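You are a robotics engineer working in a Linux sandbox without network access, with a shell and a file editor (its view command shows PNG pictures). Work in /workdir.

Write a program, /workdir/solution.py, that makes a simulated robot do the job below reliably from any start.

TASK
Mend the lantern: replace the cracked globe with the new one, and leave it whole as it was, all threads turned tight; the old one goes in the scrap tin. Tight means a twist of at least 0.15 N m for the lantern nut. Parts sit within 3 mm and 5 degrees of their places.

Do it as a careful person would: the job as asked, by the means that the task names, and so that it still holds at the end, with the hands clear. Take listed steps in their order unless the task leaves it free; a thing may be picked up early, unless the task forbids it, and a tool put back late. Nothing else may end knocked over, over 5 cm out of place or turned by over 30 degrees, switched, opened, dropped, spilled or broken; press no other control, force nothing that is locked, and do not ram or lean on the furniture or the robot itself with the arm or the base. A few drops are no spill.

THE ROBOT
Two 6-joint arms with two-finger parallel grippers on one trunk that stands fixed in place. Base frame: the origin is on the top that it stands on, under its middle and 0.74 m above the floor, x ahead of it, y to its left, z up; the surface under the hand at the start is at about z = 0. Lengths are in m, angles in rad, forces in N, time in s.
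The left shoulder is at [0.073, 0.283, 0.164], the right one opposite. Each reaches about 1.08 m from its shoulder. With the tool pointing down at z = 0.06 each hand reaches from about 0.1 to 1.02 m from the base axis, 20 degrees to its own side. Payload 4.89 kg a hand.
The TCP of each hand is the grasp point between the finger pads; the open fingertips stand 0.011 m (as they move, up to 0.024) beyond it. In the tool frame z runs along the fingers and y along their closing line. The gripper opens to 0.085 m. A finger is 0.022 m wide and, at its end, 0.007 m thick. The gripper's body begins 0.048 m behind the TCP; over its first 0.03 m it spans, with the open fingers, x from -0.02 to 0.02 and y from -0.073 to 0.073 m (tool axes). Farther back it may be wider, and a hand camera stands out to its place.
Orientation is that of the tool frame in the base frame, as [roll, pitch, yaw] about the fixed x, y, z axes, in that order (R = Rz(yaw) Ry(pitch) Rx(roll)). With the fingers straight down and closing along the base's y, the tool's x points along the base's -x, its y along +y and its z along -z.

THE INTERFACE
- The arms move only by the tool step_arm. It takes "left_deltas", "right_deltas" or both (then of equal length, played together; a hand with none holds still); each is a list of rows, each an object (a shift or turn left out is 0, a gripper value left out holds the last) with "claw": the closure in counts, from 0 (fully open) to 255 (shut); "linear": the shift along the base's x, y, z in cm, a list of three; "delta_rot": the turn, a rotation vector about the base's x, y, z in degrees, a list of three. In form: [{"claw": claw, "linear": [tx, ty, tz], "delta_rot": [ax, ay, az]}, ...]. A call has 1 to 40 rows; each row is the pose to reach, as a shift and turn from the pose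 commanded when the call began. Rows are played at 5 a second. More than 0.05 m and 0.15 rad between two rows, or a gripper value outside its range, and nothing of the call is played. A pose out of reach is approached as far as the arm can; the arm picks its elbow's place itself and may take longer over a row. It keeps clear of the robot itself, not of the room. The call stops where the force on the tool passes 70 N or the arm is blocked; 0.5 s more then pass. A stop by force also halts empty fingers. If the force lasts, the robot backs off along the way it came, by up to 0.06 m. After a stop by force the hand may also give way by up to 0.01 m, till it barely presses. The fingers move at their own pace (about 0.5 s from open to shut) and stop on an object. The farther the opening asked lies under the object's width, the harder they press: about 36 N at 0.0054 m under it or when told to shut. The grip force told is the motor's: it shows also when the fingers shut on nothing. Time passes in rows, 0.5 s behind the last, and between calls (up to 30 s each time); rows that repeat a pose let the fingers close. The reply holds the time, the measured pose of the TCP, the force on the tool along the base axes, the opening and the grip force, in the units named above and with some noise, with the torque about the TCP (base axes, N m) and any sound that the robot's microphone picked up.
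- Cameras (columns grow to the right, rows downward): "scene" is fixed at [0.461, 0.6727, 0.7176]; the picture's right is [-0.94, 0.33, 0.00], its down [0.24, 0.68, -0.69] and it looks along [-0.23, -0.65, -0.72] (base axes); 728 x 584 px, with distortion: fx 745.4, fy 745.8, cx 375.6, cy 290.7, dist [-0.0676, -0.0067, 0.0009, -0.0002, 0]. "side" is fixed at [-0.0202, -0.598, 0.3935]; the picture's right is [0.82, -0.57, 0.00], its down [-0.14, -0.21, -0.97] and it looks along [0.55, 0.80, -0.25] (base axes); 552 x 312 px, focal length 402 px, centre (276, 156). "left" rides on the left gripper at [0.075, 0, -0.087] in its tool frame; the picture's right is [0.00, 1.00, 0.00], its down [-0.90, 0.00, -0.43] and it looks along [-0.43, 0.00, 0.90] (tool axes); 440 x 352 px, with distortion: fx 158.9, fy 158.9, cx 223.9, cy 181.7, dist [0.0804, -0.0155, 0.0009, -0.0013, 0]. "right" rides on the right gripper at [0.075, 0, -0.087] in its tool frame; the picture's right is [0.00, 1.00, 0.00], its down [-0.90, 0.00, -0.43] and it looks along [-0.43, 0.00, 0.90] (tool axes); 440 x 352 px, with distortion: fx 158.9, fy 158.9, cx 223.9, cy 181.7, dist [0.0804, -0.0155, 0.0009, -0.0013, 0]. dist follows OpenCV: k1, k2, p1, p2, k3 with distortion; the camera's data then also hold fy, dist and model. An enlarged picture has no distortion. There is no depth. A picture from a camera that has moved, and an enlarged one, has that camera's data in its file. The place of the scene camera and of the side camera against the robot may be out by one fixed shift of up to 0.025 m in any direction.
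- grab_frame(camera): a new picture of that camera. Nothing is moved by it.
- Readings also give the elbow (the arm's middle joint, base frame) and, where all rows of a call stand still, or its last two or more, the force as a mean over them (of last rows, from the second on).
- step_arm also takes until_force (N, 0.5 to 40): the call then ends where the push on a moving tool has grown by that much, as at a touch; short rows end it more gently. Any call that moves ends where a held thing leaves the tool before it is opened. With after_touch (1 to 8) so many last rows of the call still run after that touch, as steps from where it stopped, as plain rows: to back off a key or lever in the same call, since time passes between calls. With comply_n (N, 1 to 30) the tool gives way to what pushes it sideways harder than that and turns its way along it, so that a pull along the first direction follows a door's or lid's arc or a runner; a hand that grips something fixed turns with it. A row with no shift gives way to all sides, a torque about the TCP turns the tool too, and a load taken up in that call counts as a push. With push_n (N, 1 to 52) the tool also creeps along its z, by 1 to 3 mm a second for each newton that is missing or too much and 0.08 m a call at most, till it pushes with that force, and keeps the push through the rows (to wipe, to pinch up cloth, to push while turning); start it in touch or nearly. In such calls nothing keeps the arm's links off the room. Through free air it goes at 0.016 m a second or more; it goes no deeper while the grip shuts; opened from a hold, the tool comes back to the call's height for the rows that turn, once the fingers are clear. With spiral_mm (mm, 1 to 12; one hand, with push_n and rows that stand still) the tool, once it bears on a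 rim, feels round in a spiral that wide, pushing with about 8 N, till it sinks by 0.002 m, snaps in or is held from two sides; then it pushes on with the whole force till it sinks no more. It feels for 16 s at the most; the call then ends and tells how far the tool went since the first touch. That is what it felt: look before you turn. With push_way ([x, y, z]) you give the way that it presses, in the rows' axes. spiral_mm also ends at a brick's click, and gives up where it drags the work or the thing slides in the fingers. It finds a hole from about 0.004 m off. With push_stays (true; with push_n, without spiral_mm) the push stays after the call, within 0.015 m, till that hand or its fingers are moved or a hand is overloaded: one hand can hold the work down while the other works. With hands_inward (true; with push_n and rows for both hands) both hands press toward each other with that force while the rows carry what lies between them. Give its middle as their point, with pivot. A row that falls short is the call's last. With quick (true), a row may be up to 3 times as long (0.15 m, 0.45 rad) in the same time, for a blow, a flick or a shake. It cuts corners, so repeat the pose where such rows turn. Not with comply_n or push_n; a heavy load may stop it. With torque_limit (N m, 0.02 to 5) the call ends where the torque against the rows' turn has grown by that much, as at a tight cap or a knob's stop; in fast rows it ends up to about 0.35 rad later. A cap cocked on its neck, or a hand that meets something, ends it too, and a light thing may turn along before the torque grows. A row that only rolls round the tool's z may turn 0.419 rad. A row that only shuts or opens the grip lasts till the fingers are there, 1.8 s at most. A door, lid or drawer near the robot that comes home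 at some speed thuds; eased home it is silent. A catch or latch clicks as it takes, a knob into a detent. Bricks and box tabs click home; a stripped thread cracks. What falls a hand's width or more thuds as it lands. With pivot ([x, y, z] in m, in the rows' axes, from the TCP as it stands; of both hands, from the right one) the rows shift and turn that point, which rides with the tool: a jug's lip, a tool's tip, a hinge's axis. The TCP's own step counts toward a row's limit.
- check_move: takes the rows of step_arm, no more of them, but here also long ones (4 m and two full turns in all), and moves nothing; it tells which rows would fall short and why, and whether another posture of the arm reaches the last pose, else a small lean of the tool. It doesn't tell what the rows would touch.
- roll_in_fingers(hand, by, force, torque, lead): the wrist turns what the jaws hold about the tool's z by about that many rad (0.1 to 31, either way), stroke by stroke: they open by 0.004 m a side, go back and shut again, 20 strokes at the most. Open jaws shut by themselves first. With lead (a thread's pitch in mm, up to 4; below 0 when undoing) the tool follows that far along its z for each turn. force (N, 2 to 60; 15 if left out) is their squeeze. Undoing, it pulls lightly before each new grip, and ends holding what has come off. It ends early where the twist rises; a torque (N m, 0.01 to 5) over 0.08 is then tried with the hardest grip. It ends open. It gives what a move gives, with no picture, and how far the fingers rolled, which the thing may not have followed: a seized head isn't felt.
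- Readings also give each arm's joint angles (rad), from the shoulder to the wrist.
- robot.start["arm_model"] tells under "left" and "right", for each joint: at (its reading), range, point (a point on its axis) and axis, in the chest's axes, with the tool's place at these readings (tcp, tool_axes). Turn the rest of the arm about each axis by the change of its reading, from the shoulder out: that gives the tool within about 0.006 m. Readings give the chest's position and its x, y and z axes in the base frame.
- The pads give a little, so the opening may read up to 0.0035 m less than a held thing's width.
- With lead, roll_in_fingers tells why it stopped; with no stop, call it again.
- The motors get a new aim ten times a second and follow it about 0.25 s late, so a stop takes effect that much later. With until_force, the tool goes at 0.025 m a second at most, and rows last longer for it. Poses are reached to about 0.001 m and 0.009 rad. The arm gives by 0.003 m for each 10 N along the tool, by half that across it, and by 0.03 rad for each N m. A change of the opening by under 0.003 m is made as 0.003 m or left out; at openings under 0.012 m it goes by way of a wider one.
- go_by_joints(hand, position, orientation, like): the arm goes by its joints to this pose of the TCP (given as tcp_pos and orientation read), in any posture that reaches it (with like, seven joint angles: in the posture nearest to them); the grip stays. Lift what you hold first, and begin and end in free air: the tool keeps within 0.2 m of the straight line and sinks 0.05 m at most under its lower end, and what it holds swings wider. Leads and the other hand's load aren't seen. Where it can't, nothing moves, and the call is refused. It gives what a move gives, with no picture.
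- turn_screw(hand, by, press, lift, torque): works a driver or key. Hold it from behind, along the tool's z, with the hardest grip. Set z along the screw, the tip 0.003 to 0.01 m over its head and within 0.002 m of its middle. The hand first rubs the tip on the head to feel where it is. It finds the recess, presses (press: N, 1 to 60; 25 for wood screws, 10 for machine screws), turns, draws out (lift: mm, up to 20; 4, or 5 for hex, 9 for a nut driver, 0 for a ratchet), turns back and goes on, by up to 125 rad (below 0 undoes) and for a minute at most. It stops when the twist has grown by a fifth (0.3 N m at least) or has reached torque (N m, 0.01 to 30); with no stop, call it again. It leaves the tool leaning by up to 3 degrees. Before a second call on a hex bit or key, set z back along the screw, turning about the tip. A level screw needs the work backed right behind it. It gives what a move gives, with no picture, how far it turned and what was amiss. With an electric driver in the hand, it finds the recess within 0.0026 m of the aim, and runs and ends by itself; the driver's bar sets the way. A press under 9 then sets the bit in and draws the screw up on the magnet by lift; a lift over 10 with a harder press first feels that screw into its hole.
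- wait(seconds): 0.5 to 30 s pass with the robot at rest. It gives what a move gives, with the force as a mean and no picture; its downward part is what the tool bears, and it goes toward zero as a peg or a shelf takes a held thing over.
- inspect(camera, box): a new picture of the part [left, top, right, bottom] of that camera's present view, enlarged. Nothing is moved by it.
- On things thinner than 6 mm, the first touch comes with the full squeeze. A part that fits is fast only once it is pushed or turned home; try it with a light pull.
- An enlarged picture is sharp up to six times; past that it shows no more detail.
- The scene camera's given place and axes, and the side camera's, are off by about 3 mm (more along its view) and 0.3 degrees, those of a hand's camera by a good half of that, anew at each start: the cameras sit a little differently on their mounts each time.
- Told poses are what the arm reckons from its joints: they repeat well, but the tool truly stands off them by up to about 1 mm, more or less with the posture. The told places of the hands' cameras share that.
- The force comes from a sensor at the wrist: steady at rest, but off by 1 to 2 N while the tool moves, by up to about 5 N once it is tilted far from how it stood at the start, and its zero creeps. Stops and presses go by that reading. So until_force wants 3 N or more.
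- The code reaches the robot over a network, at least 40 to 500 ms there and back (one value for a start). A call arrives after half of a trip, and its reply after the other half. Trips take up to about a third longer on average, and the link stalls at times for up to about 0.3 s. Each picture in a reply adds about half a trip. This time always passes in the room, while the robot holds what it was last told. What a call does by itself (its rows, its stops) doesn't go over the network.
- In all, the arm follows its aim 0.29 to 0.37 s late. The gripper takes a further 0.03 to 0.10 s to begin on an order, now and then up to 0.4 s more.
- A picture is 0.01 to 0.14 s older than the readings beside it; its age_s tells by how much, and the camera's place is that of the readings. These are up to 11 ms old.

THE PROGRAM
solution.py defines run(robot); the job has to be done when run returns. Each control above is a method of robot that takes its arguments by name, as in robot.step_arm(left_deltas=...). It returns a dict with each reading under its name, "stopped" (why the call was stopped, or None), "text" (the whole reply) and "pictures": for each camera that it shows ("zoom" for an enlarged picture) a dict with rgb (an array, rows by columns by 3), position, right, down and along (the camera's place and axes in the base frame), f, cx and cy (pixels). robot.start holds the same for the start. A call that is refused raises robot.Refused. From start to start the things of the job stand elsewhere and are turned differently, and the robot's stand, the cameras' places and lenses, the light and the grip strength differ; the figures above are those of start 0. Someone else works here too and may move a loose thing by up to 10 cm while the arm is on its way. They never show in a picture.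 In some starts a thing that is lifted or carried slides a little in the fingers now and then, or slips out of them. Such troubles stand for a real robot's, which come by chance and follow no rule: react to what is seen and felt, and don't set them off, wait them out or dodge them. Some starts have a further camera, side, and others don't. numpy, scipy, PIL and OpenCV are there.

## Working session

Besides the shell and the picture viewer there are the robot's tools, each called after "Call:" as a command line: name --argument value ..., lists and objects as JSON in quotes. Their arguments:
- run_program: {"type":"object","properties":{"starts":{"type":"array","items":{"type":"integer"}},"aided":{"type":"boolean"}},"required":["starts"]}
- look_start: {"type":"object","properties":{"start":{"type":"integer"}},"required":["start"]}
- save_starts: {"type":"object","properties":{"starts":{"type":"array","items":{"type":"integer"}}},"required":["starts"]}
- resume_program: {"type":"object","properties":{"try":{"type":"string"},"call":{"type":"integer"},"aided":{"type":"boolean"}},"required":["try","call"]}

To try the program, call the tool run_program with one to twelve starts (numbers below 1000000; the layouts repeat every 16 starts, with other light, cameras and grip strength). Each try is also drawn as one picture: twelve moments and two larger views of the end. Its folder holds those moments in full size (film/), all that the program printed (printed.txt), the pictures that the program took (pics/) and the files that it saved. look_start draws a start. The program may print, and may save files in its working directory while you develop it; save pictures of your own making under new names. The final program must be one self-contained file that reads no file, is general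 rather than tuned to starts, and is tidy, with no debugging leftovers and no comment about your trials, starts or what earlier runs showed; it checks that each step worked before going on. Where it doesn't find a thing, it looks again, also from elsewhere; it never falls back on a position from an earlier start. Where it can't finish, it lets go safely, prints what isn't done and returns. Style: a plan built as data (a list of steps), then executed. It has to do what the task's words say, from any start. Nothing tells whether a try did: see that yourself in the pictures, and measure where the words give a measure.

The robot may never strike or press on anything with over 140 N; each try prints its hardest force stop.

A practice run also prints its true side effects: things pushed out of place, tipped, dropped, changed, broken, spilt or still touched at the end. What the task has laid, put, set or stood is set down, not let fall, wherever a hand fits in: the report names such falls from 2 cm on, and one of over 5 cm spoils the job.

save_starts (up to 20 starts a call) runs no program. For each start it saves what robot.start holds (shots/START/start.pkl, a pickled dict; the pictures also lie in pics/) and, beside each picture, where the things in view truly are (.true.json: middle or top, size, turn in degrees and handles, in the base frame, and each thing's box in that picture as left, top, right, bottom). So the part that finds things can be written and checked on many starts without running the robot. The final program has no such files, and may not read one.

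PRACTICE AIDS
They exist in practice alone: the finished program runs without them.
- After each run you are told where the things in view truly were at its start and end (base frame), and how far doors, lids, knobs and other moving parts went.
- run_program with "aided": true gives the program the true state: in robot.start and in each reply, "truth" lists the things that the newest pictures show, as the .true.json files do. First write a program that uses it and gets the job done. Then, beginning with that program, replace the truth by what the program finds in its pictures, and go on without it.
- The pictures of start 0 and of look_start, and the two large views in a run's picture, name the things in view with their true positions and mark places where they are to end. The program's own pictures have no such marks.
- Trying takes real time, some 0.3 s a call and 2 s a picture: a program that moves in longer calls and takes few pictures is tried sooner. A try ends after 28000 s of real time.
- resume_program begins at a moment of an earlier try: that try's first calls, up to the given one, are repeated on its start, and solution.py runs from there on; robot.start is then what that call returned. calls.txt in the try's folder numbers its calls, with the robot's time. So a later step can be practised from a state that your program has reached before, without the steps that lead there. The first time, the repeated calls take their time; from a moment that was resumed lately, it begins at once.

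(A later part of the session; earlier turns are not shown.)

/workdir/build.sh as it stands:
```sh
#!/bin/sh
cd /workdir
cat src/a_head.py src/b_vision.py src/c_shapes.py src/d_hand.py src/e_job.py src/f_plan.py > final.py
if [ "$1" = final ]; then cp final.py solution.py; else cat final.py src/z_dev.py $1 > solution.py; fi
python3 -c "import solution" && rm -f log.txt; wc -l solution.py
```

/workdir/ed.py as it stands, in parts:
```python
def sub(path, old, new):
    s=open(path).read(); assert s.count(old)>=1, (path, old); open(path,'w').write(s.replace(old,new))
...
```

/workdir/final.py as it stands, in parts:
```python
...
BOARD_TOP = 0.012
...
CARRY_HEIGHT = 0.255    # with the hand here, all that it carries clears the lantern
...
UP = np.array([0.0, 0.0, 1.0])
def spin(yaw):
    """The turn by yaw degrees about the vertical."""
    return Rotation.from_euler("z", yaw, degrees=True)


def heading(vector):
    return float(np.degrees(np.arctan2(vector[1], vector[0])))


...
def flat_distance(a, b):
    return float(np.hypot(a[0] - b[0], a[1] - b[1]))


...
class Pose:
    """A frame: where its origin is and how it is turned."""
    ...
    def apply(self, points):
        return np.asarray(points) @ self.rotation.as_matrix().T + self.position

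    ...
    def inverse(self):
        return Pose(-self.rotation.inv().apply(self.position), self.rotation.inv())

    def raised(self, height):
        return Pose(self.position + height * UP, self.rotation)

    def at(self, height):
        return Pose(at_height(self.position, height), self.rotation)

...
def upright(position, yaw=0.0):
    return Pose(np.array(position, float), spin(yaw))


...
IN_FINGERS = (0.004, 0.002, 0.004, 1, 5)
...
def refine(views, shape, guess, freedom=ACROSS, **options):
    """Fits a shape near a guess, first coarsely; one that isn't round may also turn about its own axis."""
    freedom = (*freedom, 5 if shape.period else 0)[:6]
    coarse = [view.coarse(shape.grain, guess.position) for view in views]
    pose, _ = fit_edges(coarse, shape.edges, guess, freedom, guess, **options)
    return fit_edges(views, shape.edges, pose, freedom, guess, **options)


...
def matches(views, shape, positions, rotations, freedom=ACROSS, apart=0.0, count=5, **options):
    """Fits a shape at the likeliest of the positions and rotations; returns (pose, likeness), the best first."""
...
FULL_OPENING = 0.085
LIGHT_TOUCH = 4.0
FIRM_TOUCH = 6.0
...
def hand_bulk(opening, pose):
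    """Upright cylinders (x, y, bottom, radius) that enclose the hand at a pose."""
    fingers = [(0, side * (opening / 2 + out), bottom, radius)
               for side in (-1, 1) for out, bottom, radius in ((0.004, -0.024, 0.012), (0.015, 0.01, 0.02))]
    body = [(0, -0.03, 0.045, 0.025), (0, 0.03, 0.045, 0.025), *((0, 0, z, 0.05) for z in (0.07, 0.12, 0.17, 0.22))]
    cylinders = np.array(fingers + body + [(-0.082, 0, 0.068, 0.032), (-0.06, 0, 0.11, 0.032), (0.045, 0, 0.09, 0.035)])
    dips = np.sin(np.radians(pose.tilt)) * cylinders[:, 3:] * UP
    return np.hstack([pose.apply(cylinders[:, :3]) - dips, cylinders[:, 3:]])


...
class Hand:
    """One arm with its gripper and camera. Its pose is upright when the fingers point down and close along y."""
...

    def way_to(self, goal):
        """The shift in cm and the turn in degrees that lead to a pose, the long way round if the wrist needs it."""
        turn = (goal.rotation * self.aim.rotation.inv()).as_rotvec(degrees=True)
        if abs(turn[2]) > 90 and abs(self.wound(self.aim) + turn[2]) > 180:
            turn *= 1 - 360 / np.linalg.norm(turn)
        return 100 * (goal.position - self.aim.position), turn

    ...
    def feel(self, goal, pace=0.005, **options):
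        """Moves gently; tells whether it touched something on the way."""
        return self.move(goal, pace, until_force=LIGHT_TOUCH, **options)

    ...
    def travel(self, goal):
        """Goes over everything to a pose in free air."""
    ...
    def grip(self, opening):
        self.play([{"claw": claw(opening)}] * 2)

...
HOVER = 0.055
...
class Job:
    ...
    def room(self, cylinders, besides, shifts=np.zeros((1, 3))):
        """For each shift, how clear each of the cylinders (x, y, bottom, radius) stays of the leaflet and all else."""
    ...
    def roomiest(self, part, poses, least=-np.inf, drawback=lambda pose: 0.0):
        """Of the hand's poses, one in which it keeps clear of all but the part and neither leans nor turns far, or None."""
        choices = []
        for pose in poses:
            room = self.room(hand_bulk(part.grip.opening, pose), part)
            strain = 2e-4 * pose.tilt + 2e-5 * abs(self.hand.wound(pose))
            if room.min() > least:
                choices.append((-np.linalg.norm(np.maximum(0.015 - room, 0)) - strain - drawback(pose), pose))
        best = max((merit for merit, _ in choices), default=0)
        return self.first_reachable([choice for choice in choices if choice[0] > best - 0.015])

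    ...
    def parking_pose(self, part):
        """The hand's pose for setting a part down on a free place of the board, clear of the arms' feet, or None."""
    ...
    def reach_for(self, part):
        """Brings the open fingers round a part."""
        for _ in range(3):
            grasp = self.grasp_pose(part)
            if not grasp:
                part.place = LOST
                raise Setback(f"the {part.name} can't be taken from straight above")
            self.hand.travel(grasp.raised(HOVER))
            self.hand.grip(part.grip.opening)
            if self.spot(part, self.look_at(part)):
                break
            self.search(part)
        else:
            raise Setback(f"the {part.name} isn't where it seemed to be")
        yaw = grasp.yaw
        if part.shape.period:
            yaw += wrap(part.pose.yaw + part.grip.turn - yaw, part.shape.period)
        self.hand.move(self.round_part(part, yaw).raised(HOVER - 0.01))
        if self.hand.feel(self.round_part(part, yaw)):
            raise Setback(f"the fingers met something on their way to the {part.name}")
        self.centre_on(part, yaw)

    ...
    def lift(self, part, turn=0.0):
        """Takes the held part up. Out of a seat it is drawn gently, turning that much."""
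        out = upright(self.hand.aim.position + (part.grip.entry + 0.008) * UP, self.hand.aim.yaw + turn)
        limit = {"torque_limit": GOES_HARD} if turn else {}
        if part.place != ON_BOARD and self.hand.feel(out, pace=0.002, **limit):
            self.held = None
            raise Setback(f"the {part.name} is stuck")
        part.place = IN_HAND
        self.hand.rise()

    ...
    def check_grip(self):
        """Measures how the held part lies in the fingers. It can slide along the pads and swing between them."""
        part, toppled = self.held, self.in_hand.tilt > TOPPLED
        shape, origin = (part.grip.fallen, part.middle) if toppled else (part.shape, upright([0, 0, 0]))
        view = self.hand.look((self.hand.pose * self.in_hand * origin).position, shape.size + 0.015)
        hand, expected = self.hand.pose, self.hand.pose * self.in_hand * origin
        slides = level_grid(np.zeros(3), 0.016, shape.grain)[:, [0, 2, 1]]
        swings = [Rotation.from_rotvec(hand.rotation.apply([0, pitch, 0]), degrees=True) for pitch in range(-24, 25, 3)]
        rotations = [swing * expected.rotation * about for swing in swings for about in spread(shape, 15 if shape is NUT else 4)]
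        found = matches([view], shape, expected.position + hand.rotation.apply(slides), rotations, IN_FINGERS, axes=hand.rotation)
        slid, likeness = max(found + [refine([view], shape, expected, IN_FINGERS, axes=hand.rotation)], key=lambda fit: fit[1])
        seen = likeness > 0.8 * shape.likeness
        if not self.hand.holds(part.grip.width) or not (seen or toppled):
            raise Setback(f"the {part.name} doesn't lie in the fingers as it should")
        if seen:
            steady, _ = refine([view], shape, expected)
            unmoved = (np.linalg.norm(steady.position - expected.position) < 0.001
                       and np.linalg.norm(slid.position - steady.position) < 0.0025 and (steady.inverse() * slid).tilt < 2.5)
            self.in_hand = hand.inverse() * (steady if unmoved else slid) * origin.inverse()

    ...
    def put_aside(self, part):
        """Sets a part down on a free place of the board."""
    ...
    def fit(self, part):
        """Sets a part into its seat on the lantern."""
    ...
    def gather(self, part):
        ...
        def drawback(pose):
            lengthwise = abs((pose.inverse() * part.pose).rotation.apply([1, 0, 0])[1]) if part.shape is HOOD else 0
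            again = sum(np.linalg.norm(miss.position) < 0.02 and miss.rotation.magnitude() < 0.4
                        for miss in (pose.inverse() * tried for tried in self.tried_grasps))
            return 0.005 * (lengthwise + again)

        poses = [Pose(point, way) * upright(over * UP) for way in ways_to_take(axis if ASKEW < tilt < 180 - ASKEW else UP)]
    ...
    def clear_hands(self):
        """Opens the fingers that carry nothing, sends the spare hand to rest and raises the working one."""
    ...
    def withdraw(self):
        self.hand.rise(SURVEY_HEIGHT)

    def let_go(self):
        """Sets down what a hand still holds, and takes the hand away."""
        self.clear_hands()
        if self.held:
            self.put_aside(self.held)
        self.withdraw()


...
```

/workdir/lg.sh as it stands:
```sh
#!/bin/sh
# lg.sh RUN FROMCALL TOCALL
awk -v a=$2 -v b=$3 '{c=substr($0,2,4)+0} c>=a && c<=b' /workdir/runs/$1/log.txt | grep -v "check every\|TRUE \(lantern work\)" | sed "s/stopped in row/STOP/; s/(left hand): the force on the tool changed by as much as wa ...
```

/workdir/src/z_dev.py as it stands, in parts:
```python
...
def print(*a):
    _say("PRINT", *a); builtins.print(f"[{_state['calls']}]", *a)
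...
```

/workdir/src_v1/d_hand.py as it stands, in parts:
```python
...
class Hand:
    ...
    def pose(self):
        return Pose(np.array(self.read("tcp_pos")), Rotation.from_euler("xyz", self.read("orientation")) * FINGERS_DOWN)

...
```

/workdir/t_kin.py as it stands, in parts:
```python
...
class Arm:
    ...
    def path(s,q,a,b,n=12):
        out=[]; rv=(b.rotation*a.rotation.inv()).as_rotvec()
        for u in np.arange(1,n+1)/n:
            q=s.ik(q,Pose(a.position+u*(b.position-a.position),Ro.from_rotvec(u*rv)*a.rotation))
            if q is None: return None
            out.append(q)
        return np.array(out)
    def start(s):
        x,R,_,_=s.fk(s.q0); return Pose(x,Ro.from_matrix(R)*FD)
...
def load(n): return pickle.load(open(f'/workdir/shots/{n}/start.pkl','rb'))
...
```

```bash
cd /workdir; cp -r src src_v5; cat ed.py; python3 - <<'E'
from ed import *
sub(D,'''    body = [(0, -0.03, 0.045, 0.025), (0, 0.03, 0.045, 0.025), *((0, 0, z, 0.05) for z in (0.07, 0.12, 0.17, 0.22))]
    cylinders = np.array(fingers + body + [(-0.082, 0, 0.068, 0.032), (-0.06, 0, 0.11, 0.032), (0.045, 0, 0.09, 0.035)])
''','''    knuckles = [(0, side * out, bottom, 0.022) for side in (-1, 1) for out, bottom in ((0.033, 0.045), (0.05, 0.06))]
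    body = [(0, 0, bottom, 0.05) for bottom in (0.07, 0.12, 0.17)]
    camera = [(-0.082, 0, 0.068, 0.032), (-0.06, 0, 0.11, 0.032), (0.045, 0, 0.09, 0.035)]
    cylinders = np.array(fingers + knuckles + body + camera)
''')
sub(D,'''    def way_to(self, goal):''','''    def wrist_bulk(self, pose):
        """Upright cylinders (x, y, bottom, radius) that enclose the wrist's joints at a pose of the hand."""
        joint = pose.apply(0.242 * UP)
        swing = 90 + np.degrees(np.arcsin(0.134 / max(flat_distance(joint, self.base), 0.134)))
        aside = spin(heading(joint - self.base) + self.outward * swing).apply([1.0, 0.0, 0.0])
        back = self.outward * np.cross(pose.rotation.apply(UP), aside)
        joints = np.array([joint + behind * back + beside * aside
                           for behind, beside in ((0, 0), (0.1, 0), (0.1, 0.065), (0.1, 0.13))])
        return np.column_stack([joints - WRIST_RADIUS * UP, np.full(len(joints), WRIST_RADIUS)])

    def way_to(self, goal):''')
sub(D,'''LIGHT_TOUCH = 4.0''','''WRIST_RADIUS = 0.06
LIGHT_TOUCH = 4.0''')
sub(J,'''            if room.min() > least:
''','''            if room.min() > least and self.room(self.hand.wrist_bulk(pose), part).min() > 0:
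''')
sub(J,'''        out = upright(self.hand.aim.position + (part.grip.entry + 0.008) * UP, self.hand.aim.yaw + turn)
''','''        out = Pose(self.hand.aim.position + (part.grip.entry + 0.008) * UP, spin(turn) * self.hand.aim.rotation)
''')
sub(J,'''            again = sum(np.linalg.norm(miss.position) < 0.02 and miss.rotation.magnitude() < 0.4
                        for miss in (pose.inverse() * tried for tried in self.tried_grasps))
            return 0.005 * (lengthwise + again)
''','''            again = sum(np.linalg.norm(miss.position) < 0.02 and miss.tilt < 25
                        for miss in (pose.inverse() * tried for tried in self.tried_grasps))
            return 0.005 * lengthwise + 0.008 * again
''')
sub(J,'''        found = matches([view], shape, expected.position + hand.rotation.apply(slides), rotations, IN_FINGERS, axes=hand.rotation)
        slid, likeness = max(found + [refine([view], shape, expected, IN_FINGERS, axes=hand.rotation)], key=lambda fit: fit[1])
        seen = likeness > 0.8 * shape.likeness
''','''        fits = [refine([view], shape, expected, IN_FINGERS, axes=hand.rotation)]
        for sideways in (0.0, -0.0025, 0.0025):
            places = expected.position + hand.rotation.apply(slides + [0, sideways, 0])
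            fits += matches([view], shape, places, rotations, IN_FINGERS, axes=hand.rotation)
            slid, likeness = max(fits, key=lambda fit: fit[1])
            if likeness > shape.likeness:
                break
        seen = likeness > 0.8 * shape.likeness
''')
sub(J,'''        """Sets down what a hand still holds, and takes the hand away."""
        self.clear_hands()
        if self.held:
            self.put_aside(self.held)
        self.withdraw()
''','''        """Sets down by feel what a hand still holds, and takes the hand away."""
        self.clear_hands()
        if self.held:
            self.in_hand = upright(self.in_hand.position, self.in_hand.yaw)
            goal = self.parking_pose(self.held) or self.hand.aim.at(BOARD_TOP)
            self.hand.travel(goal.at(CARRY_HEIGHT))
            self.hand.feel(goal.at(BOARD_TOP))
            self.release()
        self.withdraw()
''')
sub(J,'''        self.hand.grip(part.grip.opening)
        self.held = None
        self.hand.feel(self.hand.aim.raised(HOVER))

''','''        self.release()

    def release(self):
        self.hand.grip(self.held.grip.opening)
        self.held = None
        self.hand.feel(self.hand.aim.raised(HOVER))

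''')
E
./build.sh x_slip.py; python3 - <<'E'
import sys; sys.path.insert(0,'/workdir')
from final import *
import pickle
class R: pass
r=R(); r.start=pickle.load(open('/workdir/shots/0/start.pkl','rb'))
np.set_printoptions(precision=3,suppress=True)
for side in ('left','right'):
    h=Hand(r,side); print(h.wrist_bulk(h.pose)+[0,0,0.06-0.164,0]); print(np.array(r.start['arm_model'][side]['point'])[4:])
E
```

```text
def sub(path, old, new):
    s=open(path).read(); assert s.count(old)>=1, (path, old); open(path,'w').write(s.replace(old,new))
def between(path, a, b, new):
    s=open(path).read(); i=s.index(a); j=s.index(b,i); open(path,'w').write(s[:i]+new+s[j:])
A,B,C,D,J,F=['/workdir/src/'+f for f in ('a_head.py','b_vision.py','c_shapes.py','d_hand.py','e_job.py','f_plan.py')]
1624 solution.py
[[0.52  0.33  0.461 0.06 ]
 [0.421 0.32  0.461 0.06 ]
 [0.415 0.385 0.461 0.06 ]
 [0.408 0.45  0.461 0.06 ]]
[[0.408 0.447 0.461]
 [0.421 0.32  0.461]
 [0.52  0.33  0.361]]
[[ 0.556 -0.076  0.407  0.06 ]
 [ 0.463 -0.113  0.407  0.06 ]
 [ 0.487 -0.174  0.407  0.06 ]
 [ 0.511 -0.234  0.407  0.06 ]]
[[ 0.51  -0.231  0.407]
 [ 0.463 -0.114  0.407]
 [ 0.556 -0.076  0.307]]
```

Call:
run_program --starts '[1,12,4,8,11,13]' --aided true

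```text
start 1: the program ran to its end; ended at 880 s after 349 calls; force stops 0; side effects: none; picture: runs/023_start1/film.png
truly, at the start (base frame, m): lantern tank middle [0.373, -0.008, 0.086], turned -110.0 degrees; globe middle [0.404, 0.181, 0.057], turned -8.0 degrees; lantern hood middle [0.373, -0.008, 0.17], turned -110.0 degrees; lantern nut middle [0.389, 0.037, 0.155], turned -110.0 degrees; lantern nut middle [0.357, -0.054, 0.155], turned -110.0 degrees; cracked globe middle [0.373, -0.008, 0.097], turned -110.0 degrees; scrap tin top [0.358, -0.173, 0.016], turned -93.0 degrees; scrap tin middle [0.358, -0.173, 0.025], turned -93.0 degrees; lantern leaflet middle [0.655, -0.049, 0.133], turned -87.0 degrees; right fifth garden window middle [0.88, 0.418, 0.229], turned to 0.0 degrees (shut 0.0, open 70.0); left sixth garden window middle [0.88, -0.168, 0.229], turned to 0.0 degrees (shut 0.0, open 70.0); lantern work board middle [0.35, 0.038, 0.006], turned -93.0 degrees
truly, at the end (base frame, m): lantern tank middle [0.372, -0.008, 0.086], turned -109.0 degrees; globe middle [0.404, 0.181, 0.057], turned -8.0 degrees; lantern hood middle [0.35, -0.005, 0.168], turned -84.0 degrees; lantern nut middle [0.368, 0.306, 0.02], turned 173.0 degrees; lantern nut middle [0.266, 0.098, 0.02], turned 155.0 degrees; cracked globe middle [0.372, -0.009, 0.097], turned -109.0 degrees; scrap tin top [0.358, -0.173, 0.016], turned -93.0 degrees
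truly, parts that move: right fifth garden window turns from 0 (shut) to 70 (open) degrees: 0 at the start, 0 to 0 on the way, 0 at the end; left sixth garden window turns from 0 (shut) to 70 (open) degrees: 0 at the start, 0 to 0 on the way, 0 at the end
DROP second nut from 0.060
[135] Trying to unscrew the second nut: (test) the thing left the tool.
[164] Trying to unscrew the second nut: the fingers met something on their way to the second nut.
[181] Trying to unscrew the second nut: the fingers met something on their way to the second nut.
[198] Trying to unscrew the second nut: the fingers met something on their way to the second nut.
[215] Trying to unscrew the second nut: the fingers met something on their way to the second nut.
[232] Trying to unscrew the second nut: the fingers met something on their way to the second nut.
[249] Trying to unscrew the second nut: the fingers met something on their way to the second nut.
[266] Trying to unscrew the second nut: the fingers met something on their way to the second nut.
[283] Trying to unscrew the second nut: the fingers met something on their way to the second nut.
[309] Trying to unscrew the second nut: the other hand didn't get round the second nut.
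[323] Trying to unscrew the second nut: the other hand didn't get round the second nut.
[337] Trying to unscrew the second nut: the other hand didn't get round the second nut.
[349] Not done: unscrew the second nut; put the second nut aside; put the hood aside; put the cracked globe in the tin; seat the new globe; put the hood back; set the first nut on its rod; screw the first nut down; set the second nut on its rod; screw the second nut down; tighten the first nut; tighten the second nut; see that the cracked globe is still in the tin; take the hand away.
sim time 879.9 calls 349 pictures 85 cpu 60

start 12: the program ran to its end; ended at 1295 s after 590 calls; force stops 0; side effects: none; picture: runs/023_start12/film.png
truly, at the start (base frame, m): lantern tank middle [0.325, 0.197, 0.086], turned -66.0 degrees; globe middle [0.369, 0.339, 0.057], turned 63.0 degrees; lantern hood middle [0.325, 0.197, 0.17], turned -66.0 degrees; lantern nut middle [0.306, 0.241, 0.155], turned -66.0 degrees; lantern nut middle [0.345, 0.153, 0.155], turned -66.0 degrees; cracked globe middle [0.325, 0.197, 0.097], turned -66.0 degrees; scrap tin top [0.374, -0.031, 0.016], turned -92.0 degrees; right fifth garden window middle [0.88, 0.568, 0.229], turned to 0.0 degrees (shut 0.0, open 70.0)
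truly, at the end (base frame, m): lantern tank middle [0.325, 0.198, 0.086], turned -66.0 degrees; globe middle [0.325, 0.198, 0.097], turned 41.0 degrees; lantern hood middle [0.325, 0.198, 0.169], turned -67.0 degrees; lantern nut middle [0.306, 0.242, 0.155], turned 140.0 degrees; lantern nut middle [0.344, 0.154, 0.155], turned -126.0 degrees; cracked globe middle [0.374, -0.032, 0.061], turned -44.0 degrees; scrap tin top [0.374, -0.031, 0.016], turned -92.0 degrees; left sixth garden window middle [0.88, -0.018, 0.229], turned to 0.0 degrees (shut 0.0, open 70.0); lantern leaflet middle [0.648, 0.179, 0.133], turned -95.0 degrees; scrap tin middle [0.374, -0.031, 0.025], turned -92.0 degrees; right sixth garden window middle [0.88, -0.532, 0.229], turned to 0.0 degrees (shut 0.0, open 70.0)
truly, parts that move: right fifth garden window turns from 0 (shut) to 70 (open) degrees: 0 at the start, 0 to 0 on the way, 0 at the end; right sixth garden window turns from 0 (shut) to 70 (open) degrees: 0 at the start, 0 to 0 on the way, 0 at the end; left sixth garden window turns from 0 (shut) to 70 (open) degrees: 0 at the start, 0 to 0 on the way, 0 at the end
DROP first nut from 0.054
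[73] Trying to unscrew the first nut: (test) the thing left the tool.
DROP second nut from 0.099
[174] Trying to unscrew the second nut: (test) the thing left the tool.
[546] The first nut took a twist of 0.26 N m.
[580] The second nut took a twist of 0.24 N m.
[590] The lantern is mended.
sim time 1295.0 calls 590 pictures 190 cpu 82

start 4: the program ran to its end; ended at 1464 s after 663 calls; force stops 0; side effects: none; picture: runs/023_start4/film.png
truly, at the start (base frame, m): lantern tank middle [0.295, 0.047, 0.086], turned -103.0 degrees; globe middle [0.284, 0.182, 0.057], turned -59.0 degrees; lantern hood middle [0.295, 0.047, 0.17], turned -103.0 degrees; lantern nut middle [0.306, 0.094, 0.155], turned -103.0 degrees; lantern nut middle [0.284, 0.0, 0.155], turned -103.0 degrees; cracked globe middle [0.295, 0.047, 0.097], turned -103.0 degrees; scrap tin top [0.303, -0.163, 0.016], turned -125.0 degrees; lantern leaflet middle [0.586, -0.073, 0.133], turned -93.0 degrees; right fifth garden window middle [0.83, 0.368, 0.229], turned to 0.0 degrees (shut 0.0, open 70.0); scrap tin middle [0.303, -0.163, 0.025], turned -125.0 degrees; left sixth garden window middle [0.83, -0.218, 0.229], turned to 0.0 degrees (shut 0.0, open 70.0); lantern work board middle [0.307, -0.031, 0.006], turned -90.0 degrees
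truly, at the end (base frame, m): lantern tank middle [0.295, 0.044, 0.086], turned -104.0 degrees; globe middle [0.296, 0.043, 0.097], turned -119.0 degrees; lantern hood middle [0.296, 0.044, 0.169], turned -104.0 degrees; lantern nut middle [0.306, 0.09, 0.155], turned -47.0 degrees; lantern nut middle [0.283, -0.003, 0.155], turned 16.0 degrees; cracked globe middle [0.302, -0.163, 0.061], turned -50.0 degrees; scrap tin top [0.303, -0.163, 0.016], turned -125.0 degrees; lantern leaflet middle [0.586, -0.073, 0.133], turned -93.0 degrees; left sixth garden window middle [0.83, -0.218, 0.229], turned to 0.0 degrees (shut 0.0, open 70.0); scrap tin middle [0.303, -0.163, 0.025], turned -125.0 degrees
truly, parts that move: right fifth garden window turns from 0 (shut) to 70 (open) degrees: 0 at the start, 0 to 0 on the way, 0 at the end; left sixth garden window turns from 0 (shut) to 70 (open) degrees: 0 at the start, 0 to 0 on the way, 0 at the end
[28] Trying to calibrate the hand's camera: the views of the nuts don't agree.
[149] Trying to unscrew the second nut: stopped in row 9 (left hand): the held thing left the tool.
DROP hood from 0.060
[220] Trying to put the hood aside: (test) the thing left the tool.
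DROP hood from 0.041
[332] Trying to put the hood back: (test) the thing left the tool.
[447] Trying to set the second nut on its rod: stopped in row 6 (left hand): the held thing left the tool.
[494] Trying to set the second nut on its rod: stopped in row 13 (right hand): the held thing left the tool.
[608] The first nut took a twist of 0.27 N m.
[652] The second nut took a twist of 0.25 N m.
[663] The lantern is mended.
sim time 1464.1 calls 663 pictures 197 cpu 94

start 8: the program ran to its end; ended at 1127 s after 498 calls; force stops 0; side effects: none; picture: runs/023_start8/film.png
truly, at the start (base frame, m): lantern tank middle [0.385, 0.051, 0.086], turned -110.0 degrees; globe middle [0.455, 0.203, 0.057], turned 18.0 degrees; lantern hood middle [0.385, 0.051, 0.17], turned -110.0 degrees; lantern nut middle [0.401, 0.096, 0.155], turned -110.0 degrees; lantern nut middle [0.369, 0.006, 0.155], turned -110.0 degrees; cracked globe middle [0.385, 0.051, 0.097], turned -110.0 degrees; scrap tin top [0.384, -0.208, 0.016], turned -90.0 degrees; right fifth garden window middle [0.88, 0.418, 0.229], turned to 0.0 degrees (shut 0.0, open 70.0); scrap tin middle [0.384, -0.208, 0.025], turned -90.0 degrees; lantern leaflet middle [0.626, -0.003, 0.133], turned -93.0 degrees; lantern work board middle [0.362, 0.002, 0.006], turned -90.0 degrees
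truly, at the end (base frame, m): lantern tank middle [0.385, 0.052, 0.086], turned -110.0 degrees; globe middle [0.384, 0.052, 0.097], turned -48.0 degrees; lantern hood middle [0.385, 0.051, 0.169], turned -111.0 degrees; lantern nut middle [0.401, 0.097, 0.155], turned -174.0 degrees; lantern nut middle [0.368, 0.007, 0.155], turned 122.0 degrees; cracked globe middle [0.384, -0.213, 0.061], turned -46.0 degrees; scrap tin top [0.384, -0.208, 0.016], turned -90.0 degrees; scrap tin middle [0.384, -0.208, 0.025], turned -90.0 degrees; lantern leaflet middle [0.626, -0.003, 0.133], turned -93.0 degrees; left sixth garden window middle [0.88, -0.169, 0.229], turned to 0.0 degrees (shut 0.0, open 70.0); lantern work board middle [0.362, 0.002, 0.006], turned -90.0 degrees
truly, parts that move: right fifth garden window turns from 0 (shut) to 70 (open) degrees: 0 at the start, 0 to 0 on the way, 0 at the end; left sixth garden window turns from 0 (shut) to 70 (open) degrees: 0 at the start, 0 to 0 on the way, 0 at the end
DROP second nut from 0.042
[125] Trying to unscrew the second nut: (test) the thing left the tool.
DROP first nut from 0.038
[316] Trying to set the first nut on its rod: (test) the thing left the tool.
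[469] The first nut took a twist of 0.24 N m.
[487] The second nut took a twist of 0.29 N m.
[498] The lantern is mended.
sim time 1126.7 calls 498 pictures 161 cpu 46

start 11: the program ran to its end; ended at 1845 s after 841 calls; force stops 0; side effects: none; picture: runs/023_start11/film.png
truly, at the start (base frame, m): lantern tank middle [0.274, -0.025, 0.086], turned -60.0 degrees; globe middle [0.309, 0.2, 0.057], turned -20.0 degrees; lantern hood middle [0.274, -0.025, 0.17], turned -60.0 degrees; lantern nut middle [0.25, 0.016, 0.155], turned -60.0 degrees; lantern nut middle [0.298, -0.067, 0.155], turned -60.0 degrees; cracked globe middle [0.274, -0.025, 0.097], turned -60.0 degrees; scrap tin top [0.33, -0.24, 0.016], turned -90.0 degrees; lantern leaflet middle [0.601, 0.02, 0.133], turned -93.0 degrees; left sixth garden window middle [0.83, -0.218, 0.229], turned to 0.0 degrees (shut 0.0, open 70.0); scrap tin middle [0.33, -0.24, 0.025], turned -90.0 degrees
truly, at the end (base frame, m): lantern tank middle [0.273, -0.023, 0.086], turned -60.0 degrees; globe middle [0.197, 0.352, 0.027], turned -74.0 degrees; lantern hood middle [0.248, 0.129, 0.038], turned -60.0 degrees; lantern nut middle [0.404, -0.092, 0.02], turned -113.0 degrees; lantern nut middle [0.387, 0.09, 0.02], turned 8.0 degrees; cracked globe middle [0.33, -0.244, 0.061], turned -46.0 degrees; scrap tin top [0.33, -0.24, 0.016], turned -90.0 degrees; left sixth garden window middle [0.83, -0.218, 0.229], turned to 0.0 degrees (shut 0.0, open 70.0)
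truly, parts that move: left sixth garden window turns from 0 (shut) to 70 (open) degrees: 0 at the start, 0 to 0 on the way, 0 at the end; right fifth garden window turns from 0 (shut) to 70 (open) degrees: 0 at the start, 0 to 0 on the way, 0 at the end
[119] Trying to unscrew the second nut: the second nut is stuck.
DROP second nut from 0.047
[159] Trying to unscrew the second nut: (test) the thing left the tool.
[213] Trying to unscrew the second nut: the second nut doesn't stand where it was put.
[297] Trying to seat the new globe: stopped in row 8 (left hand): the held thing left the tool.
DROP new globe from 0.093
[325] Trying to seat the new globe: (test) the thing left the tool.
[395] Trying to seat the new globe: the new globe is stuck.
[530] Trying to seat the new globe: the fingers met something on their way to the new globe.
[546] Trying to seat the new globe: the fingers met something on their way to the new globe.
[563] Trying to seat the new globe: the fingers met something on their way to the new globe.
[580] Trying to seat the new globe: the fingers met something on their way to the new globe.
[597] Trying to seat the new globe: the fingers met something on their way to the new globe.
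[733] Trying to seat the new globe: the fingers met something on their way to the new globe.
[766] Trying to seat the new globe: the fingers met something on their way to the new globe.
[801] Trying to seat the new globe: the fingers met something on their way to the new globe.
[837] Trying to seat the new globe: the new globe is stuck.
[841] Not done: seat the new globe; put the hood back; set the first nut on its rod; screw the first nut down; set the second nut on its rod; screw the second nut down; tighten the first nut; tighten the second nut; see that the cracked globe is still in the tin; take the hand away.
sim time 1844.8 calls 841 pictures 266 cpu 443

start 13: the program ran to its end; ended at 1036 s after 487 calls; force stops 0; side effects: none; picture: runs/023_start13/film.png
truly, at the start (base frame, m): lantern tank middle [0.336, 0.108, 0.086], turned -55.0 degrees; globe middle [0.372, 0.265, 0.057], turned -75.0 degrees; lantern hood middle [0.336, 0.108, 0.17], turned -55.0 degrees; lantern nut middle [0.309, 0.148, 0.155], turned -55.0 degrees; lantern nut middle [0.363, 0.069, 0.155], turned -55.0 degrees; cracked globe middle [0.336, 0.108, 0.097], turned -55.0 degrees; scrap tin top [0.368, -0.105, 0.016], turned -92.0 degrees; scrap tin middle [0.368, -0.105, 0.025], turned -92.0 degrees; lantern leaflet middle [0.65, 0.148, 0.133], turned -84.0 degrees
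truly, at the end (base frame, m): lantern tank middle [0.335, 0.109, 0.086], turned -55.0 degrees; globe middle [0.336, 0.108, 0.097], turned -85.0 degrees; lantern hood middle [0.335, 0.108, 0.169], turned -55.0 degrees; lantern nut middle [0.308, 0.148, 0.155], turned -5.0 degrees; lantern nut middle [0.363, 0.069, 0.155], turned 130.0 degrees; cracked globe middle [0.368, -0.105, 0.061], turned -45.0 degrees; scrap tin top [0.368, -0.105, 0.016], turned -92.0 degrees; left sixth garden window middle [0.88, -0.069, 0.229], turned to 0.0 degrees (shut 0.0, open 70.0); scrap tin middle [0.368, -0.105, 0.025], turned -92.0 degrees; right sixth garden window middle [0.88, -0.582, 0.229], turned to 0.0 degrees (shut 0.0, open 70.0); lantern leaflet middle [0.65, 0.148, 0.133], turned -84.0 degrees
truly, parts that move: right sixth garden window turns from 0 (shut) to 70 (open) degrees: 0 at the start, 0 to 0 on the way, 0 at the end; left sixth garden window turns from 0 (shut) to 70 (open) degrees: 0 at the start, 0 to 0 on the way, 0 at the end; right fifth garden window turns from 0 (shut) to 70 (open) degrees: 0 at the start, 0 to 0 on the way, 0 at the end
DROP first nut from 0.022
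[264] Trying to set the first nut on its rod: (test) the thing left the tool.
DROP first nut from 0.029
[291] Trying to set the first nut on its rod: (test) the thing left the tool.
[442] The first nut took a twist of 0.26 N m.
[477] The second nut took a twist of 0.24 N m.
[487] The lantern is mended.
sim time 1035.9 calls 487 pictures 155 cpu 45
```

```bash
cd /workdir; ./lg.sh 023_start1 158 182 | grep -v "picture\|arm [0-9]* \[.*0.3[12].*"; echo ......; ./lg.sh 023_start1 280 349 | grep -v "picture"
```

```text
[ 159 423.5] how_it_lies [0.5376 0.0687 0.0083] -> ([0.5367 0.0689 0.0117] y-0.7 t35.6) q 0.77 cpu 35
[ 159 423.5] examine second nut [0.5376 0.0687 0.0083] -> True 
[ 159 423.5] locate second nut -> None 
[ 160 423.5] roomiest second nut [..] -> ([0.529 0.066 0.0287] y-60.2 t30.0) 
[ 162 431.0] arm 14 [0.5104, 0.0667, 0.2546] yaw -60.3 tilt 30 F [1.7, -0.6, 0.7] Mz 0.04 w 0.0384 g 0.1 
[ 163 439.8] arm 40 uf [0.5112, 0.0663, 0.059] yaw -60.2 tilt 30 F [1.7, -1.6, 0.9] Mz 0.12 w 0.0384 g 0.1 
[ 164 442.1] arm 8 uf [0.527, 0.0661, 0.033] yaw -60.2 tilt 30 F [1.7, -1.6, 1.9] Mz 0.11 w 0.0384 g 0.0 STOP 8 
[ 164 442.1] PRINT Trying to unscrew the second nut: the fingers met something on their way to the second nut.
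[ 165 443.0] arm 1 [0.5268, 0.0661, 0.033] yaw -60.2 tilt 30 F [1.6, -1.2, 1.4] Mz 0.08 w 0.0384 g 0.0 
[ 166 444.2] RARM 2 [0.5001, -0.4501, 0.3802] yaw 0.0 F [-0.8, 0.5, -0.3] Mz 0.01 w 0.0852 g 0.1 
[ 167 445.5] arm 2 [0.5268, 0.066, 0.0335] yaw -60.2 tilt 30 F [2.0, -2.0, 3.1] Mz 0.11 w 0.0504 g 0.0 
[ 168 448.3] arm 10 [0.4872, 0.0671, 0.1014] yaw -60.3 tilt 30 F [4.8, -0.8, -2.5] Mz 0.09 w 0.0501 g 0.0 
[ 168 448.3] TRUE lantern hood [0.37, -0.009, 0.17] yaw -109.0 tilt 5 [0.141, 0.199]
[ 169 451.5] arm 12 [0.4861, 0.0664, 0.2548] yaw -60.3 tilt 30 F [1.4, -1.5, -0.4] Mz 0.09 w 0.0504 g 0.0 
[ 169 451.5] TRUE lantern tank [0.372, -0.008, 0.086] yaw -109.0 tilt 0 [0.012, 0.16]
[ 169 451.5] TRUE lantern hood [0.35, -0.005, 0.168] yaw -84.0 tilt 3 [0.139, 0.197]
[ 170 454.0] arm 9 [0.3988, 0.2003, 0.4198] yaw -60.0 F [0.4, -0.4, -0.2] Mz -0.02 w 0.0504 g 0.1 
[ 176 463.2] how_it_lies [0.5367 0.0689 0.0117] -> ([0.5366 0.0688 0.0121] y-0.7 t35.7) q 0.78 cpu 38
[ 176 463.2] examine second nut [0.5367 0.0689 0.0117] -> True 
[ 176 463.2] locate second nut -> None 
[ 177 463.2] roomiest second nut [..] -> ([0.529 0.0659 0.0292] y-60.3 t30.0) 
[ 179 471.4] arm 14 [0.5109, 0.0664, 0.2553] yaw -60.2 tilt 30 F [1.2, -1.2, 0.3] Mz 0.08 w 0.0384 g 0.1 
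[ 180 480.1] arm 40 uf [0.5111, 0.0671, 0.0598] yaw -60.1 tilt 30 F [1.1, -1.6, 0.5] Mz 0.13 w 0.0384 g 0.0 
[ 181 482.6] arm 9 uf [0.5265, 0.0665, 0.0331] yaw -60.1 tilt 30 F [1.7, -1.9, 1.4] Mz 0.11 w 0.0384 g 0.0 STOP 9 
[ 181 482.6] PRINT Trying to unscrew the second nut: the fingers met something on their way to the second nut.
......
[ 280 709.5] arm 2 [0.5347, 0.2461, 0.3201] yaw 25.4 F [0.0, -0.4, -0.3] Mz -0.01 w 0.0381 g 0.0 
[ 281 713.5] arm 16 [0.5292, 0.0549, 0.2548] yaw -75.4 tilt 15 F [1.3, -0.7, 0.0] Mz 0.04 w 0.0384 g 0.1 
[ 282 722.3] arm 40 uf [0.5299, 0.055, 0.0651] yaw -75.4 tilt 15 F [1.0, -0.5, 0.4] Mz 0.04 w 0.0381 g 0.2 
[ 283 724.7] arm 9 uf [0.5338, 0.0628, 0.0351] yaw -75.4 tilt 15 F [1.1, -1.1, 0.1] Mz 0.04 w 0.0384 g 0.0 STOP 9 
[ 283 724.7] PRINT Trying to unscrew the second nut: the fingers met something on their way to the second nut.
[ 284 725.7] arm 1 [0.5338, 0.0627, 0.0354] yaw -75.4 tilt 15 F [1.3, -1.1, 0.2] Mz 0.04 w 0.0384 g 0.0 
[ 285 726.8] RARM 2 [0.5002, -0.45, 0.3802] yaw 0.0 F [-0.8, 0.7, 0.3] Mz 0.01 w 0.0852 g 0.0 
[ 286 728.2] arm 2 [0.5337, 0.0627, 0.0354] yaw -75.4 tilt 15 F [1.2, -1.0, 0.5] Mz 0.04 w 0.0504 g 0.0 
[ 287 732.2] arm 16 [0.5335, 0.0628, 0.2549] yaw -75.4 tilt 15 F [1.0, -1.1, 0.0] Mz 0.03 w 0.0504 g 0.0 
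[ 288 736.1] arm 16 [0.6045, 0.1018, 0.32] yaw 25.5 F [-0.4, -1.1, 0.1] Mz -0.02 w 0.0504 g 0.1 
[ 290 738.4] arm 7 [0.6723, -0.0429, 0.3198] yaw 25.4 F [0.0, 0.0, 0.1] Mz -0.01 w 0.0504 g 0.0 
[ 292 741.7] arm 12 [0.5356, 0.2459, 0.3199] yaw 25.4 F [0.4, -0.5, 0.3] Mz -0.02 w 0.0504 g 0.0 
[ 293 741.7] how_it_lies [0.5366 0.0689 0.0122] -> ([0.5365 0.0688 0.0118] y-0.5 t35.6) q 0.81 cpu 58
[ 293 741.7] examine second nut [0.5366 0.0689 0.0122] -> True 
[ 293 741.7] locate second nut -> None 
[ 294 741.7] roomiest second nut [..] -> ([0.5327 0.0724 0.0289] y-83.0 t30.0) 
[ 295 746.1] arm 2 [0.5356, 0.2459, 0.3199] yaw 25.4 F [0.5, -0.6, 0.4] Mz -0.03 w 0.0384 g 0.1 
[ 296 750.2] arm 17 [0.5232, 0.0877, 0.2556] yaw -82.9 tilt 30 F [-1.0, -0.4, 0.3] Mz 0.09 w 0.0384 g 0.1 
[ 297 759.0] arm 40 uf [0.5239, 0.088, 0.0595] yaw -82.8 tilt 30 F [-0.8, -0.9, 0.9] Mz 0.11 w 0.0381 g 0.0 
[ 298 761.6] arm 9 uf [0.5321, 0.0732, 0.029] yaw -82.8 tilt 30 F [-0.9, -0.9, 0.9] Mz 0.12 w 0.0381 g 0.0 
[ 299 763.6] arm 2 [0.532, 0.0732, 0.0293] yaw -83.1 tilt 30 F [-1.1, -0.8, 0.8] Mz 0.11 w 0.0288 g 23.0 
[ 300 766.2] arm 9 uf [0.5322, 0.0729, 0.0434] yaw -83.1 tilt 30 F [-0.8, -1.0, -0.6] Mz 0.09 w 0.0288 g 23.1 
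[ 300 766.2] TRUE lantern nut [0.536, 0.071, 0.024] yaw 61.0 tilt 36 [0.007, 0.042]
[ 301 770.1] arm 16 [0.532, 0.0732, 0.255] yaw -83.1 tilt 30 F [-1.1, -1.3, -0.7] Mz 0.13 w 0.0288 g 23.3 
[ 301 770.1] TRUE lantern nut [0.536, 0.071, 0.236] yaw 61.0 tilt 36 [0.218, 0.253]
[ 301 770.1] gather second nut -> None 
[ 301 770.1] regain second nut -> None 
[ 302 770.1] check_grip -> None ([ 0.0005 0. -0.0153] y82.7 t62.6)
[ 303 773.3] arm 10 [0.3995, 0.2006, 0.4199] yaw -64.8 F [-0.3, -0.5, -1.0] Mz -0.02 w 0.0288 g 23.3 
[ 303 773.3] TRUE lantern nut [0.397, 0.206, 0.401] yaw 54.0 tilt 63 [0.379, 0.423]
[ 304 775.6] arm 8 [0.3928, 0.0149, 0.4219] yaw -64.7 tilt 25 F [-1.3, -0.8, -0.3] Mz 0.11 w 0.0288 g 23.3 
[ 304 775.6] TRUE lantern nut [0.393, 0.013, 0.402] yaw 68.0 tilt 38 [0.384, 0.421]
[ 305 775.6] TRUE lantern nut [0.393, 0.013, 0.403] yaw 68.0 tilt 38 [0.384, 0.421]
[ 305 775.6] check_grip -> None ([ 0.0006 0. -0.0153] y82.7 t62.6)
[ 306 777.6] RARM 2 [0.5002, -0.45, 0.3802] yaw 0.0 F [-0.9, 0.9, 0.5] Mz -0.01 w 0.0381 g 0.1 
[ 307 780.5] RARM 11 [0.3997, -0.1999, 0.4197] yaw 25.0 F [-1.1, 0.2, 0.7] Mz -0.02 w 0.0381 g 0.1 
[ 308 782.7] RARM 7 [0.4207, -0.0449, 0.4835] yaw 25.0 tilt 38 F [0.4, 1.0, 0.0] Mz 0.1 w 0.0381 g 0.0 
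[ 309 786.8] RARM 18 uf [0.4025, -0.0048, 0.4266] yaw 25.0 tilt 38 F [0.7, 0.6, 0.3] Mz 0.14 w 0.0381 g 0.1 STOP 18 (right hand): the force on the tool changed by as much as was asked (han 
[ 309 786.8] TRUE lantern nut [0.393, 0.013, 0.402] yaw 69.0 tilt 37 [0.384, 0.421]
[ 309 786.8] PRINT Trying to unscrew the second nut: the other hand didn't get round the second nut.
[ 310 787.8] arm 1 [0.3926, 0.0154, 0.4218] yaw -64.7 tilt 25 F [-0.5, -0.9, -0.2] Mz 0.08 w 0.0288 g 22.9 
[ 311 789.1] RARM 2 [0.4025, -0.0049, 0.4263] yaw 25.0 tilt 38 F [1.2, 0.4, -0.2] Mz 0.16 w 0.0501 g 0.0 
[ 311 789.1] TRUE lantern nut [0.393, 0.013, 0.403] yaw 69.0 tilt 37 [0.384, 0.421]
[ 312 791.9] RARM 10 [0.4232, -0.0493, 0.4892] yaw 25.0 tilt 38 F [-0.4, 1.7, -0.1] Mz 0.07 w 0.0501 g 0.1 
[ 313 794.0] RARM 7 [0.4005, -0.2001, 0.4204] yaw 24.9 F [-0.8, 0.2, 0.5] Mz -0.02 w 0.0501 g 0.1 
[ 314 797.0] RARM 11 [0.5002, -0.4506, 0.3798] yaw 0.2 F [-0.6, 0.2, 0.3] Mz -0.02 w 0.0501 g 0.0 
[ 315 799.8] arm 10 [0.3778, 0.0463, 0.4944] yaw -64.7 tilt 25 F [-0.9, -1.5, 0.0] Mz 0.08 w 0.0288 g 23.2 
[ 315 799.8] TRUE lantern nut [0.379, 0.044, 0.475] yaw 69.0 tilt 37 [0.456, 0.494]
[ 316 801.9] arm 7 [0.3991, 0.2009, 0.4198] yaw -64.7 F [-0.3, -1.0, 0.0] Mz 0.0 w 0.0288 g 22.6 
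[ 316 801.9] TRUE lantern nut [0.396, 0.206, 0.401] yaw 54.0 tilt 63 [0.379, 0.423]
[ 317 801.9] check_grip -> None ([ 0.0006 0. -0.0153] y82.7 t62.6)
[ 318 804.6] arm 8 [0.3923, 0.0154, 0.4221] yaw -64.8 tilt 25 F [-0.9, -0.6, -0.3] Mz 0.07 w 0.0288 g 23.1 
[ 318 804.6] TRUE lantern nut [0.393, 0.013, 0.402] yaw 69.0 tilt 38 [0.384, 0.421]
[ 319 804.6] check_grip -> None ([ 0.0006 0. -0.0153] y82.7 t62.6)
[ 320 806.4] RARM 2 [0.5001, -0.4504, 0.3798] yaw 0.2 F [-0.6, 0.5, 0.3] Mz -0.01 w 0.0381 g 0.0 
[ 320 806.4] TRUE lantern nut [0.393, 0.014, 0.402] yaw 69.0 tilt 38 [0.383, 0.421]
[ 321 809.4] RARM 11 [0.3999, -0.1996, 0.4205] yaw 24.8 F [-0.6, -0.4, 0.2] Mz -0.02 w 0.0381 g 0.0 
[ 322 811.5] RARM 7 [0.4203, -0.0435, 0.4834] yaw 24.9 tilt 38 F [0.8, 0.9, 0.3] Mz 0.14 w 0.0381 g 0.1 
[ 323 815.7] RARM 18 uf [0.4022, -0.0038, 0.4263] yaw 24.9 tilt 38 F [-0.1, 1.0, -0.3] Mz 0.11 w 0.0381 g 0.0 STOP 18 (right hand): the force on the tool changed by as much as was asked (han
[ 323 815.7] TRUE lantern nut [0.393, 0.014, 0.402] yaw 69.0 tilt 37 [0.383, 0.421]
[ 323 815.7] PRINT Trying to unscrew the second nut: the other hand didn't get round the second nut.
[ 324 816.6] arm 1 [0.3921, 0.0163, 0.4215] yaw -64.8 tilt 25 F [-1.7, -0.4, -0.3] Mz 0.12 w 0.0288 g 23.1 
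[ 325 818.0] RARM 2 [0.4019, -0.0046, 0.4256] yaw 24.9 tilt 38 F [-0.1, 1.1, 0.1] Mz 0.08 w 0.0501 g 0.1 
[ 326 820.8] RARM 10 [0.422, -0.0489, 0.4889] yaw 24.9 tilt 38 F [1.2, 1.2, -0.3] Mz 0.18 w 0.0501 g 0.0 
[ 327 822.9] RARM 7 [0.4002, -0.1999, 0.4201] yaw 24.9 F [-0.9, 0.1, 0.6] Mz -0.01 w 0.0501 g 0.1 
[ 328 825.9] RARM 11 [0.4994, -0.4502, 0.3796] yaw 0.1 F [-0.9, -0.2, 0.2] Mz -0.01 w 0.0501 g 0.1 
[ 329 828.4] arm 9 [0.3771, 0.0472, 0.4945] yaw -64.8 tilt 25 F [-0.7, -0.8, -0.6] Mz 0.08 w 0.0288 g 22.5 
[ 329 828.4] TRUE lantern nut [0.378, 0.045, 0.475] yaw 69.0 tilt 37 [0.456, 0.494]
[ 330 830.6] arm 7 [0.399, 0.2012, 0.4193] yaw -64.8 F [0.1, -0.9, -0.5] Mz -0.01 w 0.0288 g 23.4 
[ 330 830.6] TRUE lantern nut [0.397, 0.207, 0.401] yaw 54.0 tilt 63 [0.379, 0.423]
[ 331 830.6] check_grip -> None ([ 0.0006 0. -0.0153] y82.7 t62.6)
[ 332 833.4] arm 8 [0.3921, 0.0155, 0.4224] yaw -64.7 tilt 26 F [-0.5, -0.3, -0.3] Mz 0.05 w 0.0288 g 23.3 
[ 333 833.4] TRUE lantern nut [0.393, 0.014, 0.403] yaw 69.0 tilt 37 [0.384, 0.422]
[ 333 833.4] check_grip -> None ([ 0.0006 0. -0.0153] y82.7 t62.6)
[ 334 835.1] RARM 2 [0.4994, -0.4502, 0.3796] yaw 0.1 F [-0.8, 0.3, 0.3] Mz -0.01 w 0.0381 g 0.1 
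[ 335 838.0] RARM 11 [0.4, -0.1996, 0.4204] yaw 24.9 F [-0.7, 0.1, 0.4] Mz -0.02 w 0.0381 g 0.0 
[ 336 840.2] RARM 7 [0.4206, -0.0435, 0.4842] yaw 24.8 tilt 37 F [0.8, 1.3, 0.1] Mz 0.17 w 0.0381 g 0.1 
[ 337 844.4] RARM 18 uf [0.4018, -0.0034, 0.4255] yaw 24.9 tilt 38 F [0.4, 1.6, -0.1] Mz 0.14 w 0.0381 g 0.0 STOP 18 (right hand): the force on the tool changed by as much as was asked (han 
[ 337 844.4] PRINT Trying to unscrew the second nut: the other hand didn't get round the second nut.
[ 337 844.4] STEP let go cpu 60
[ 338 845.8] RARM 2 [0.4018, -0.0035, 0.4255] yaw 24.9 tilt 38 F [0.7, 1.4, 0.0] Mz 0.15 w 0.0501 g 0.1 
[ 339 848.6] RARM 10 [0.4225, -0.0475, 0.4887] yaw 24.9 tilt 38 F [0.6, 1.1, 0.1] Mz 0.14 w 0.0501 g 0.1 
[ 340 850.7] RARM 7 [0.4003, -0.1998, 0.4206] yaw 25.0 F [-0.3, 0.2, 0.6] Mz -0.03 w 0.0501 g 0.1 
[ 341 853.7] RARM 11 [0.5002, -0.4504, 0.3798] yaw -0.0 F [-0.7, 0.1, 0.9] Mz -0.02 w 0.0501 g 0.0 
[ 342 856.5] arm 10 [0.3774, 0.0477, 0.4938] yaw -64.7 tilt 26 F [-0.9, -0.8, -0.2] Mz 0.09 w 0.0288 g 22.9 
[ 342 856.5] TRUE lantern nut [0.378, 0.045, 0.474] yaw 69.0 tilt 37 [0.456, 0.493]
[ 343 858.6] arm 7 [0.3997, 0.1996, 0.4202] yaw -64.8 F [-0.2, -0.8, -0.8] Mz -0.01 w 0.0288 g 23.3 
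[ 343 858.6] TRUE lantern nut [0.397, 0.205, 0.402] yaw 54.0 tilt 63 [0.38, 0.424]
[ 344 858.6] parking_pose second nut -> ([0.3867 0.2976 0.0433] y-30.0 t0.0) 
[ 345 861.1] arm 8 [0.3865, 0.2986, 0.2551] yaw -29.9 F [-0.2, -0.8, -0.4] Mz -0.02 w 0.0288 g 23.3 
[ 345 861.1] TRUE lantern nut [0.381, 0.302, 0.237] yaw 89.0 tilt 63 [0.215, 0.259]
[ 346 870.6] arm 40 uf [0.3864, 0.298, 0.0438] yaw -29.9 F [-0.4, -0.1, -0.3] Mz -0.02 w 0.0267 g 16.2 STOP 36 (left hand): the force on the tool changed by as much as was asked; the 
[ 346 870.6] TRUE lantern nut [0.379, 0.302, 0.03] yaw 110.0 tilt 60 [0.009, 0.05]
[ 347 872.0] arm 2 [0.3866, 0.2978, 0.0441] yaw -29.9 F [0.3, -0.5, -0.2] Mz -0.02 w 0.0381 g 0.1 
[ 347 872.0] TRUE lantern nut [0.368, 0.306, 0.02] yaw 173.0 tilt 0 [0.012, 0.028]
[ 348 875.1] arm 12 uf [0.3861, 0.2979, 0.0989] yaw -29.9 F [-0.2, -0.5, -0.8] Mz -0.01 w 0.0381 g 0.0 
[ 349 879.9] arm 20 [0.3866, 0.2984, 0.3803] yaw -29.9 F [0.2, -0.8, -1.0] Mz -0.02 w 0.0381 g 0.0 
[ 349 879.9] PRINT Not done: unscrew the second nut; put the second nut aside; put the hood aside; put the cracked globe in the tin; seat the new globe; put the hood back; set the first nut 
```

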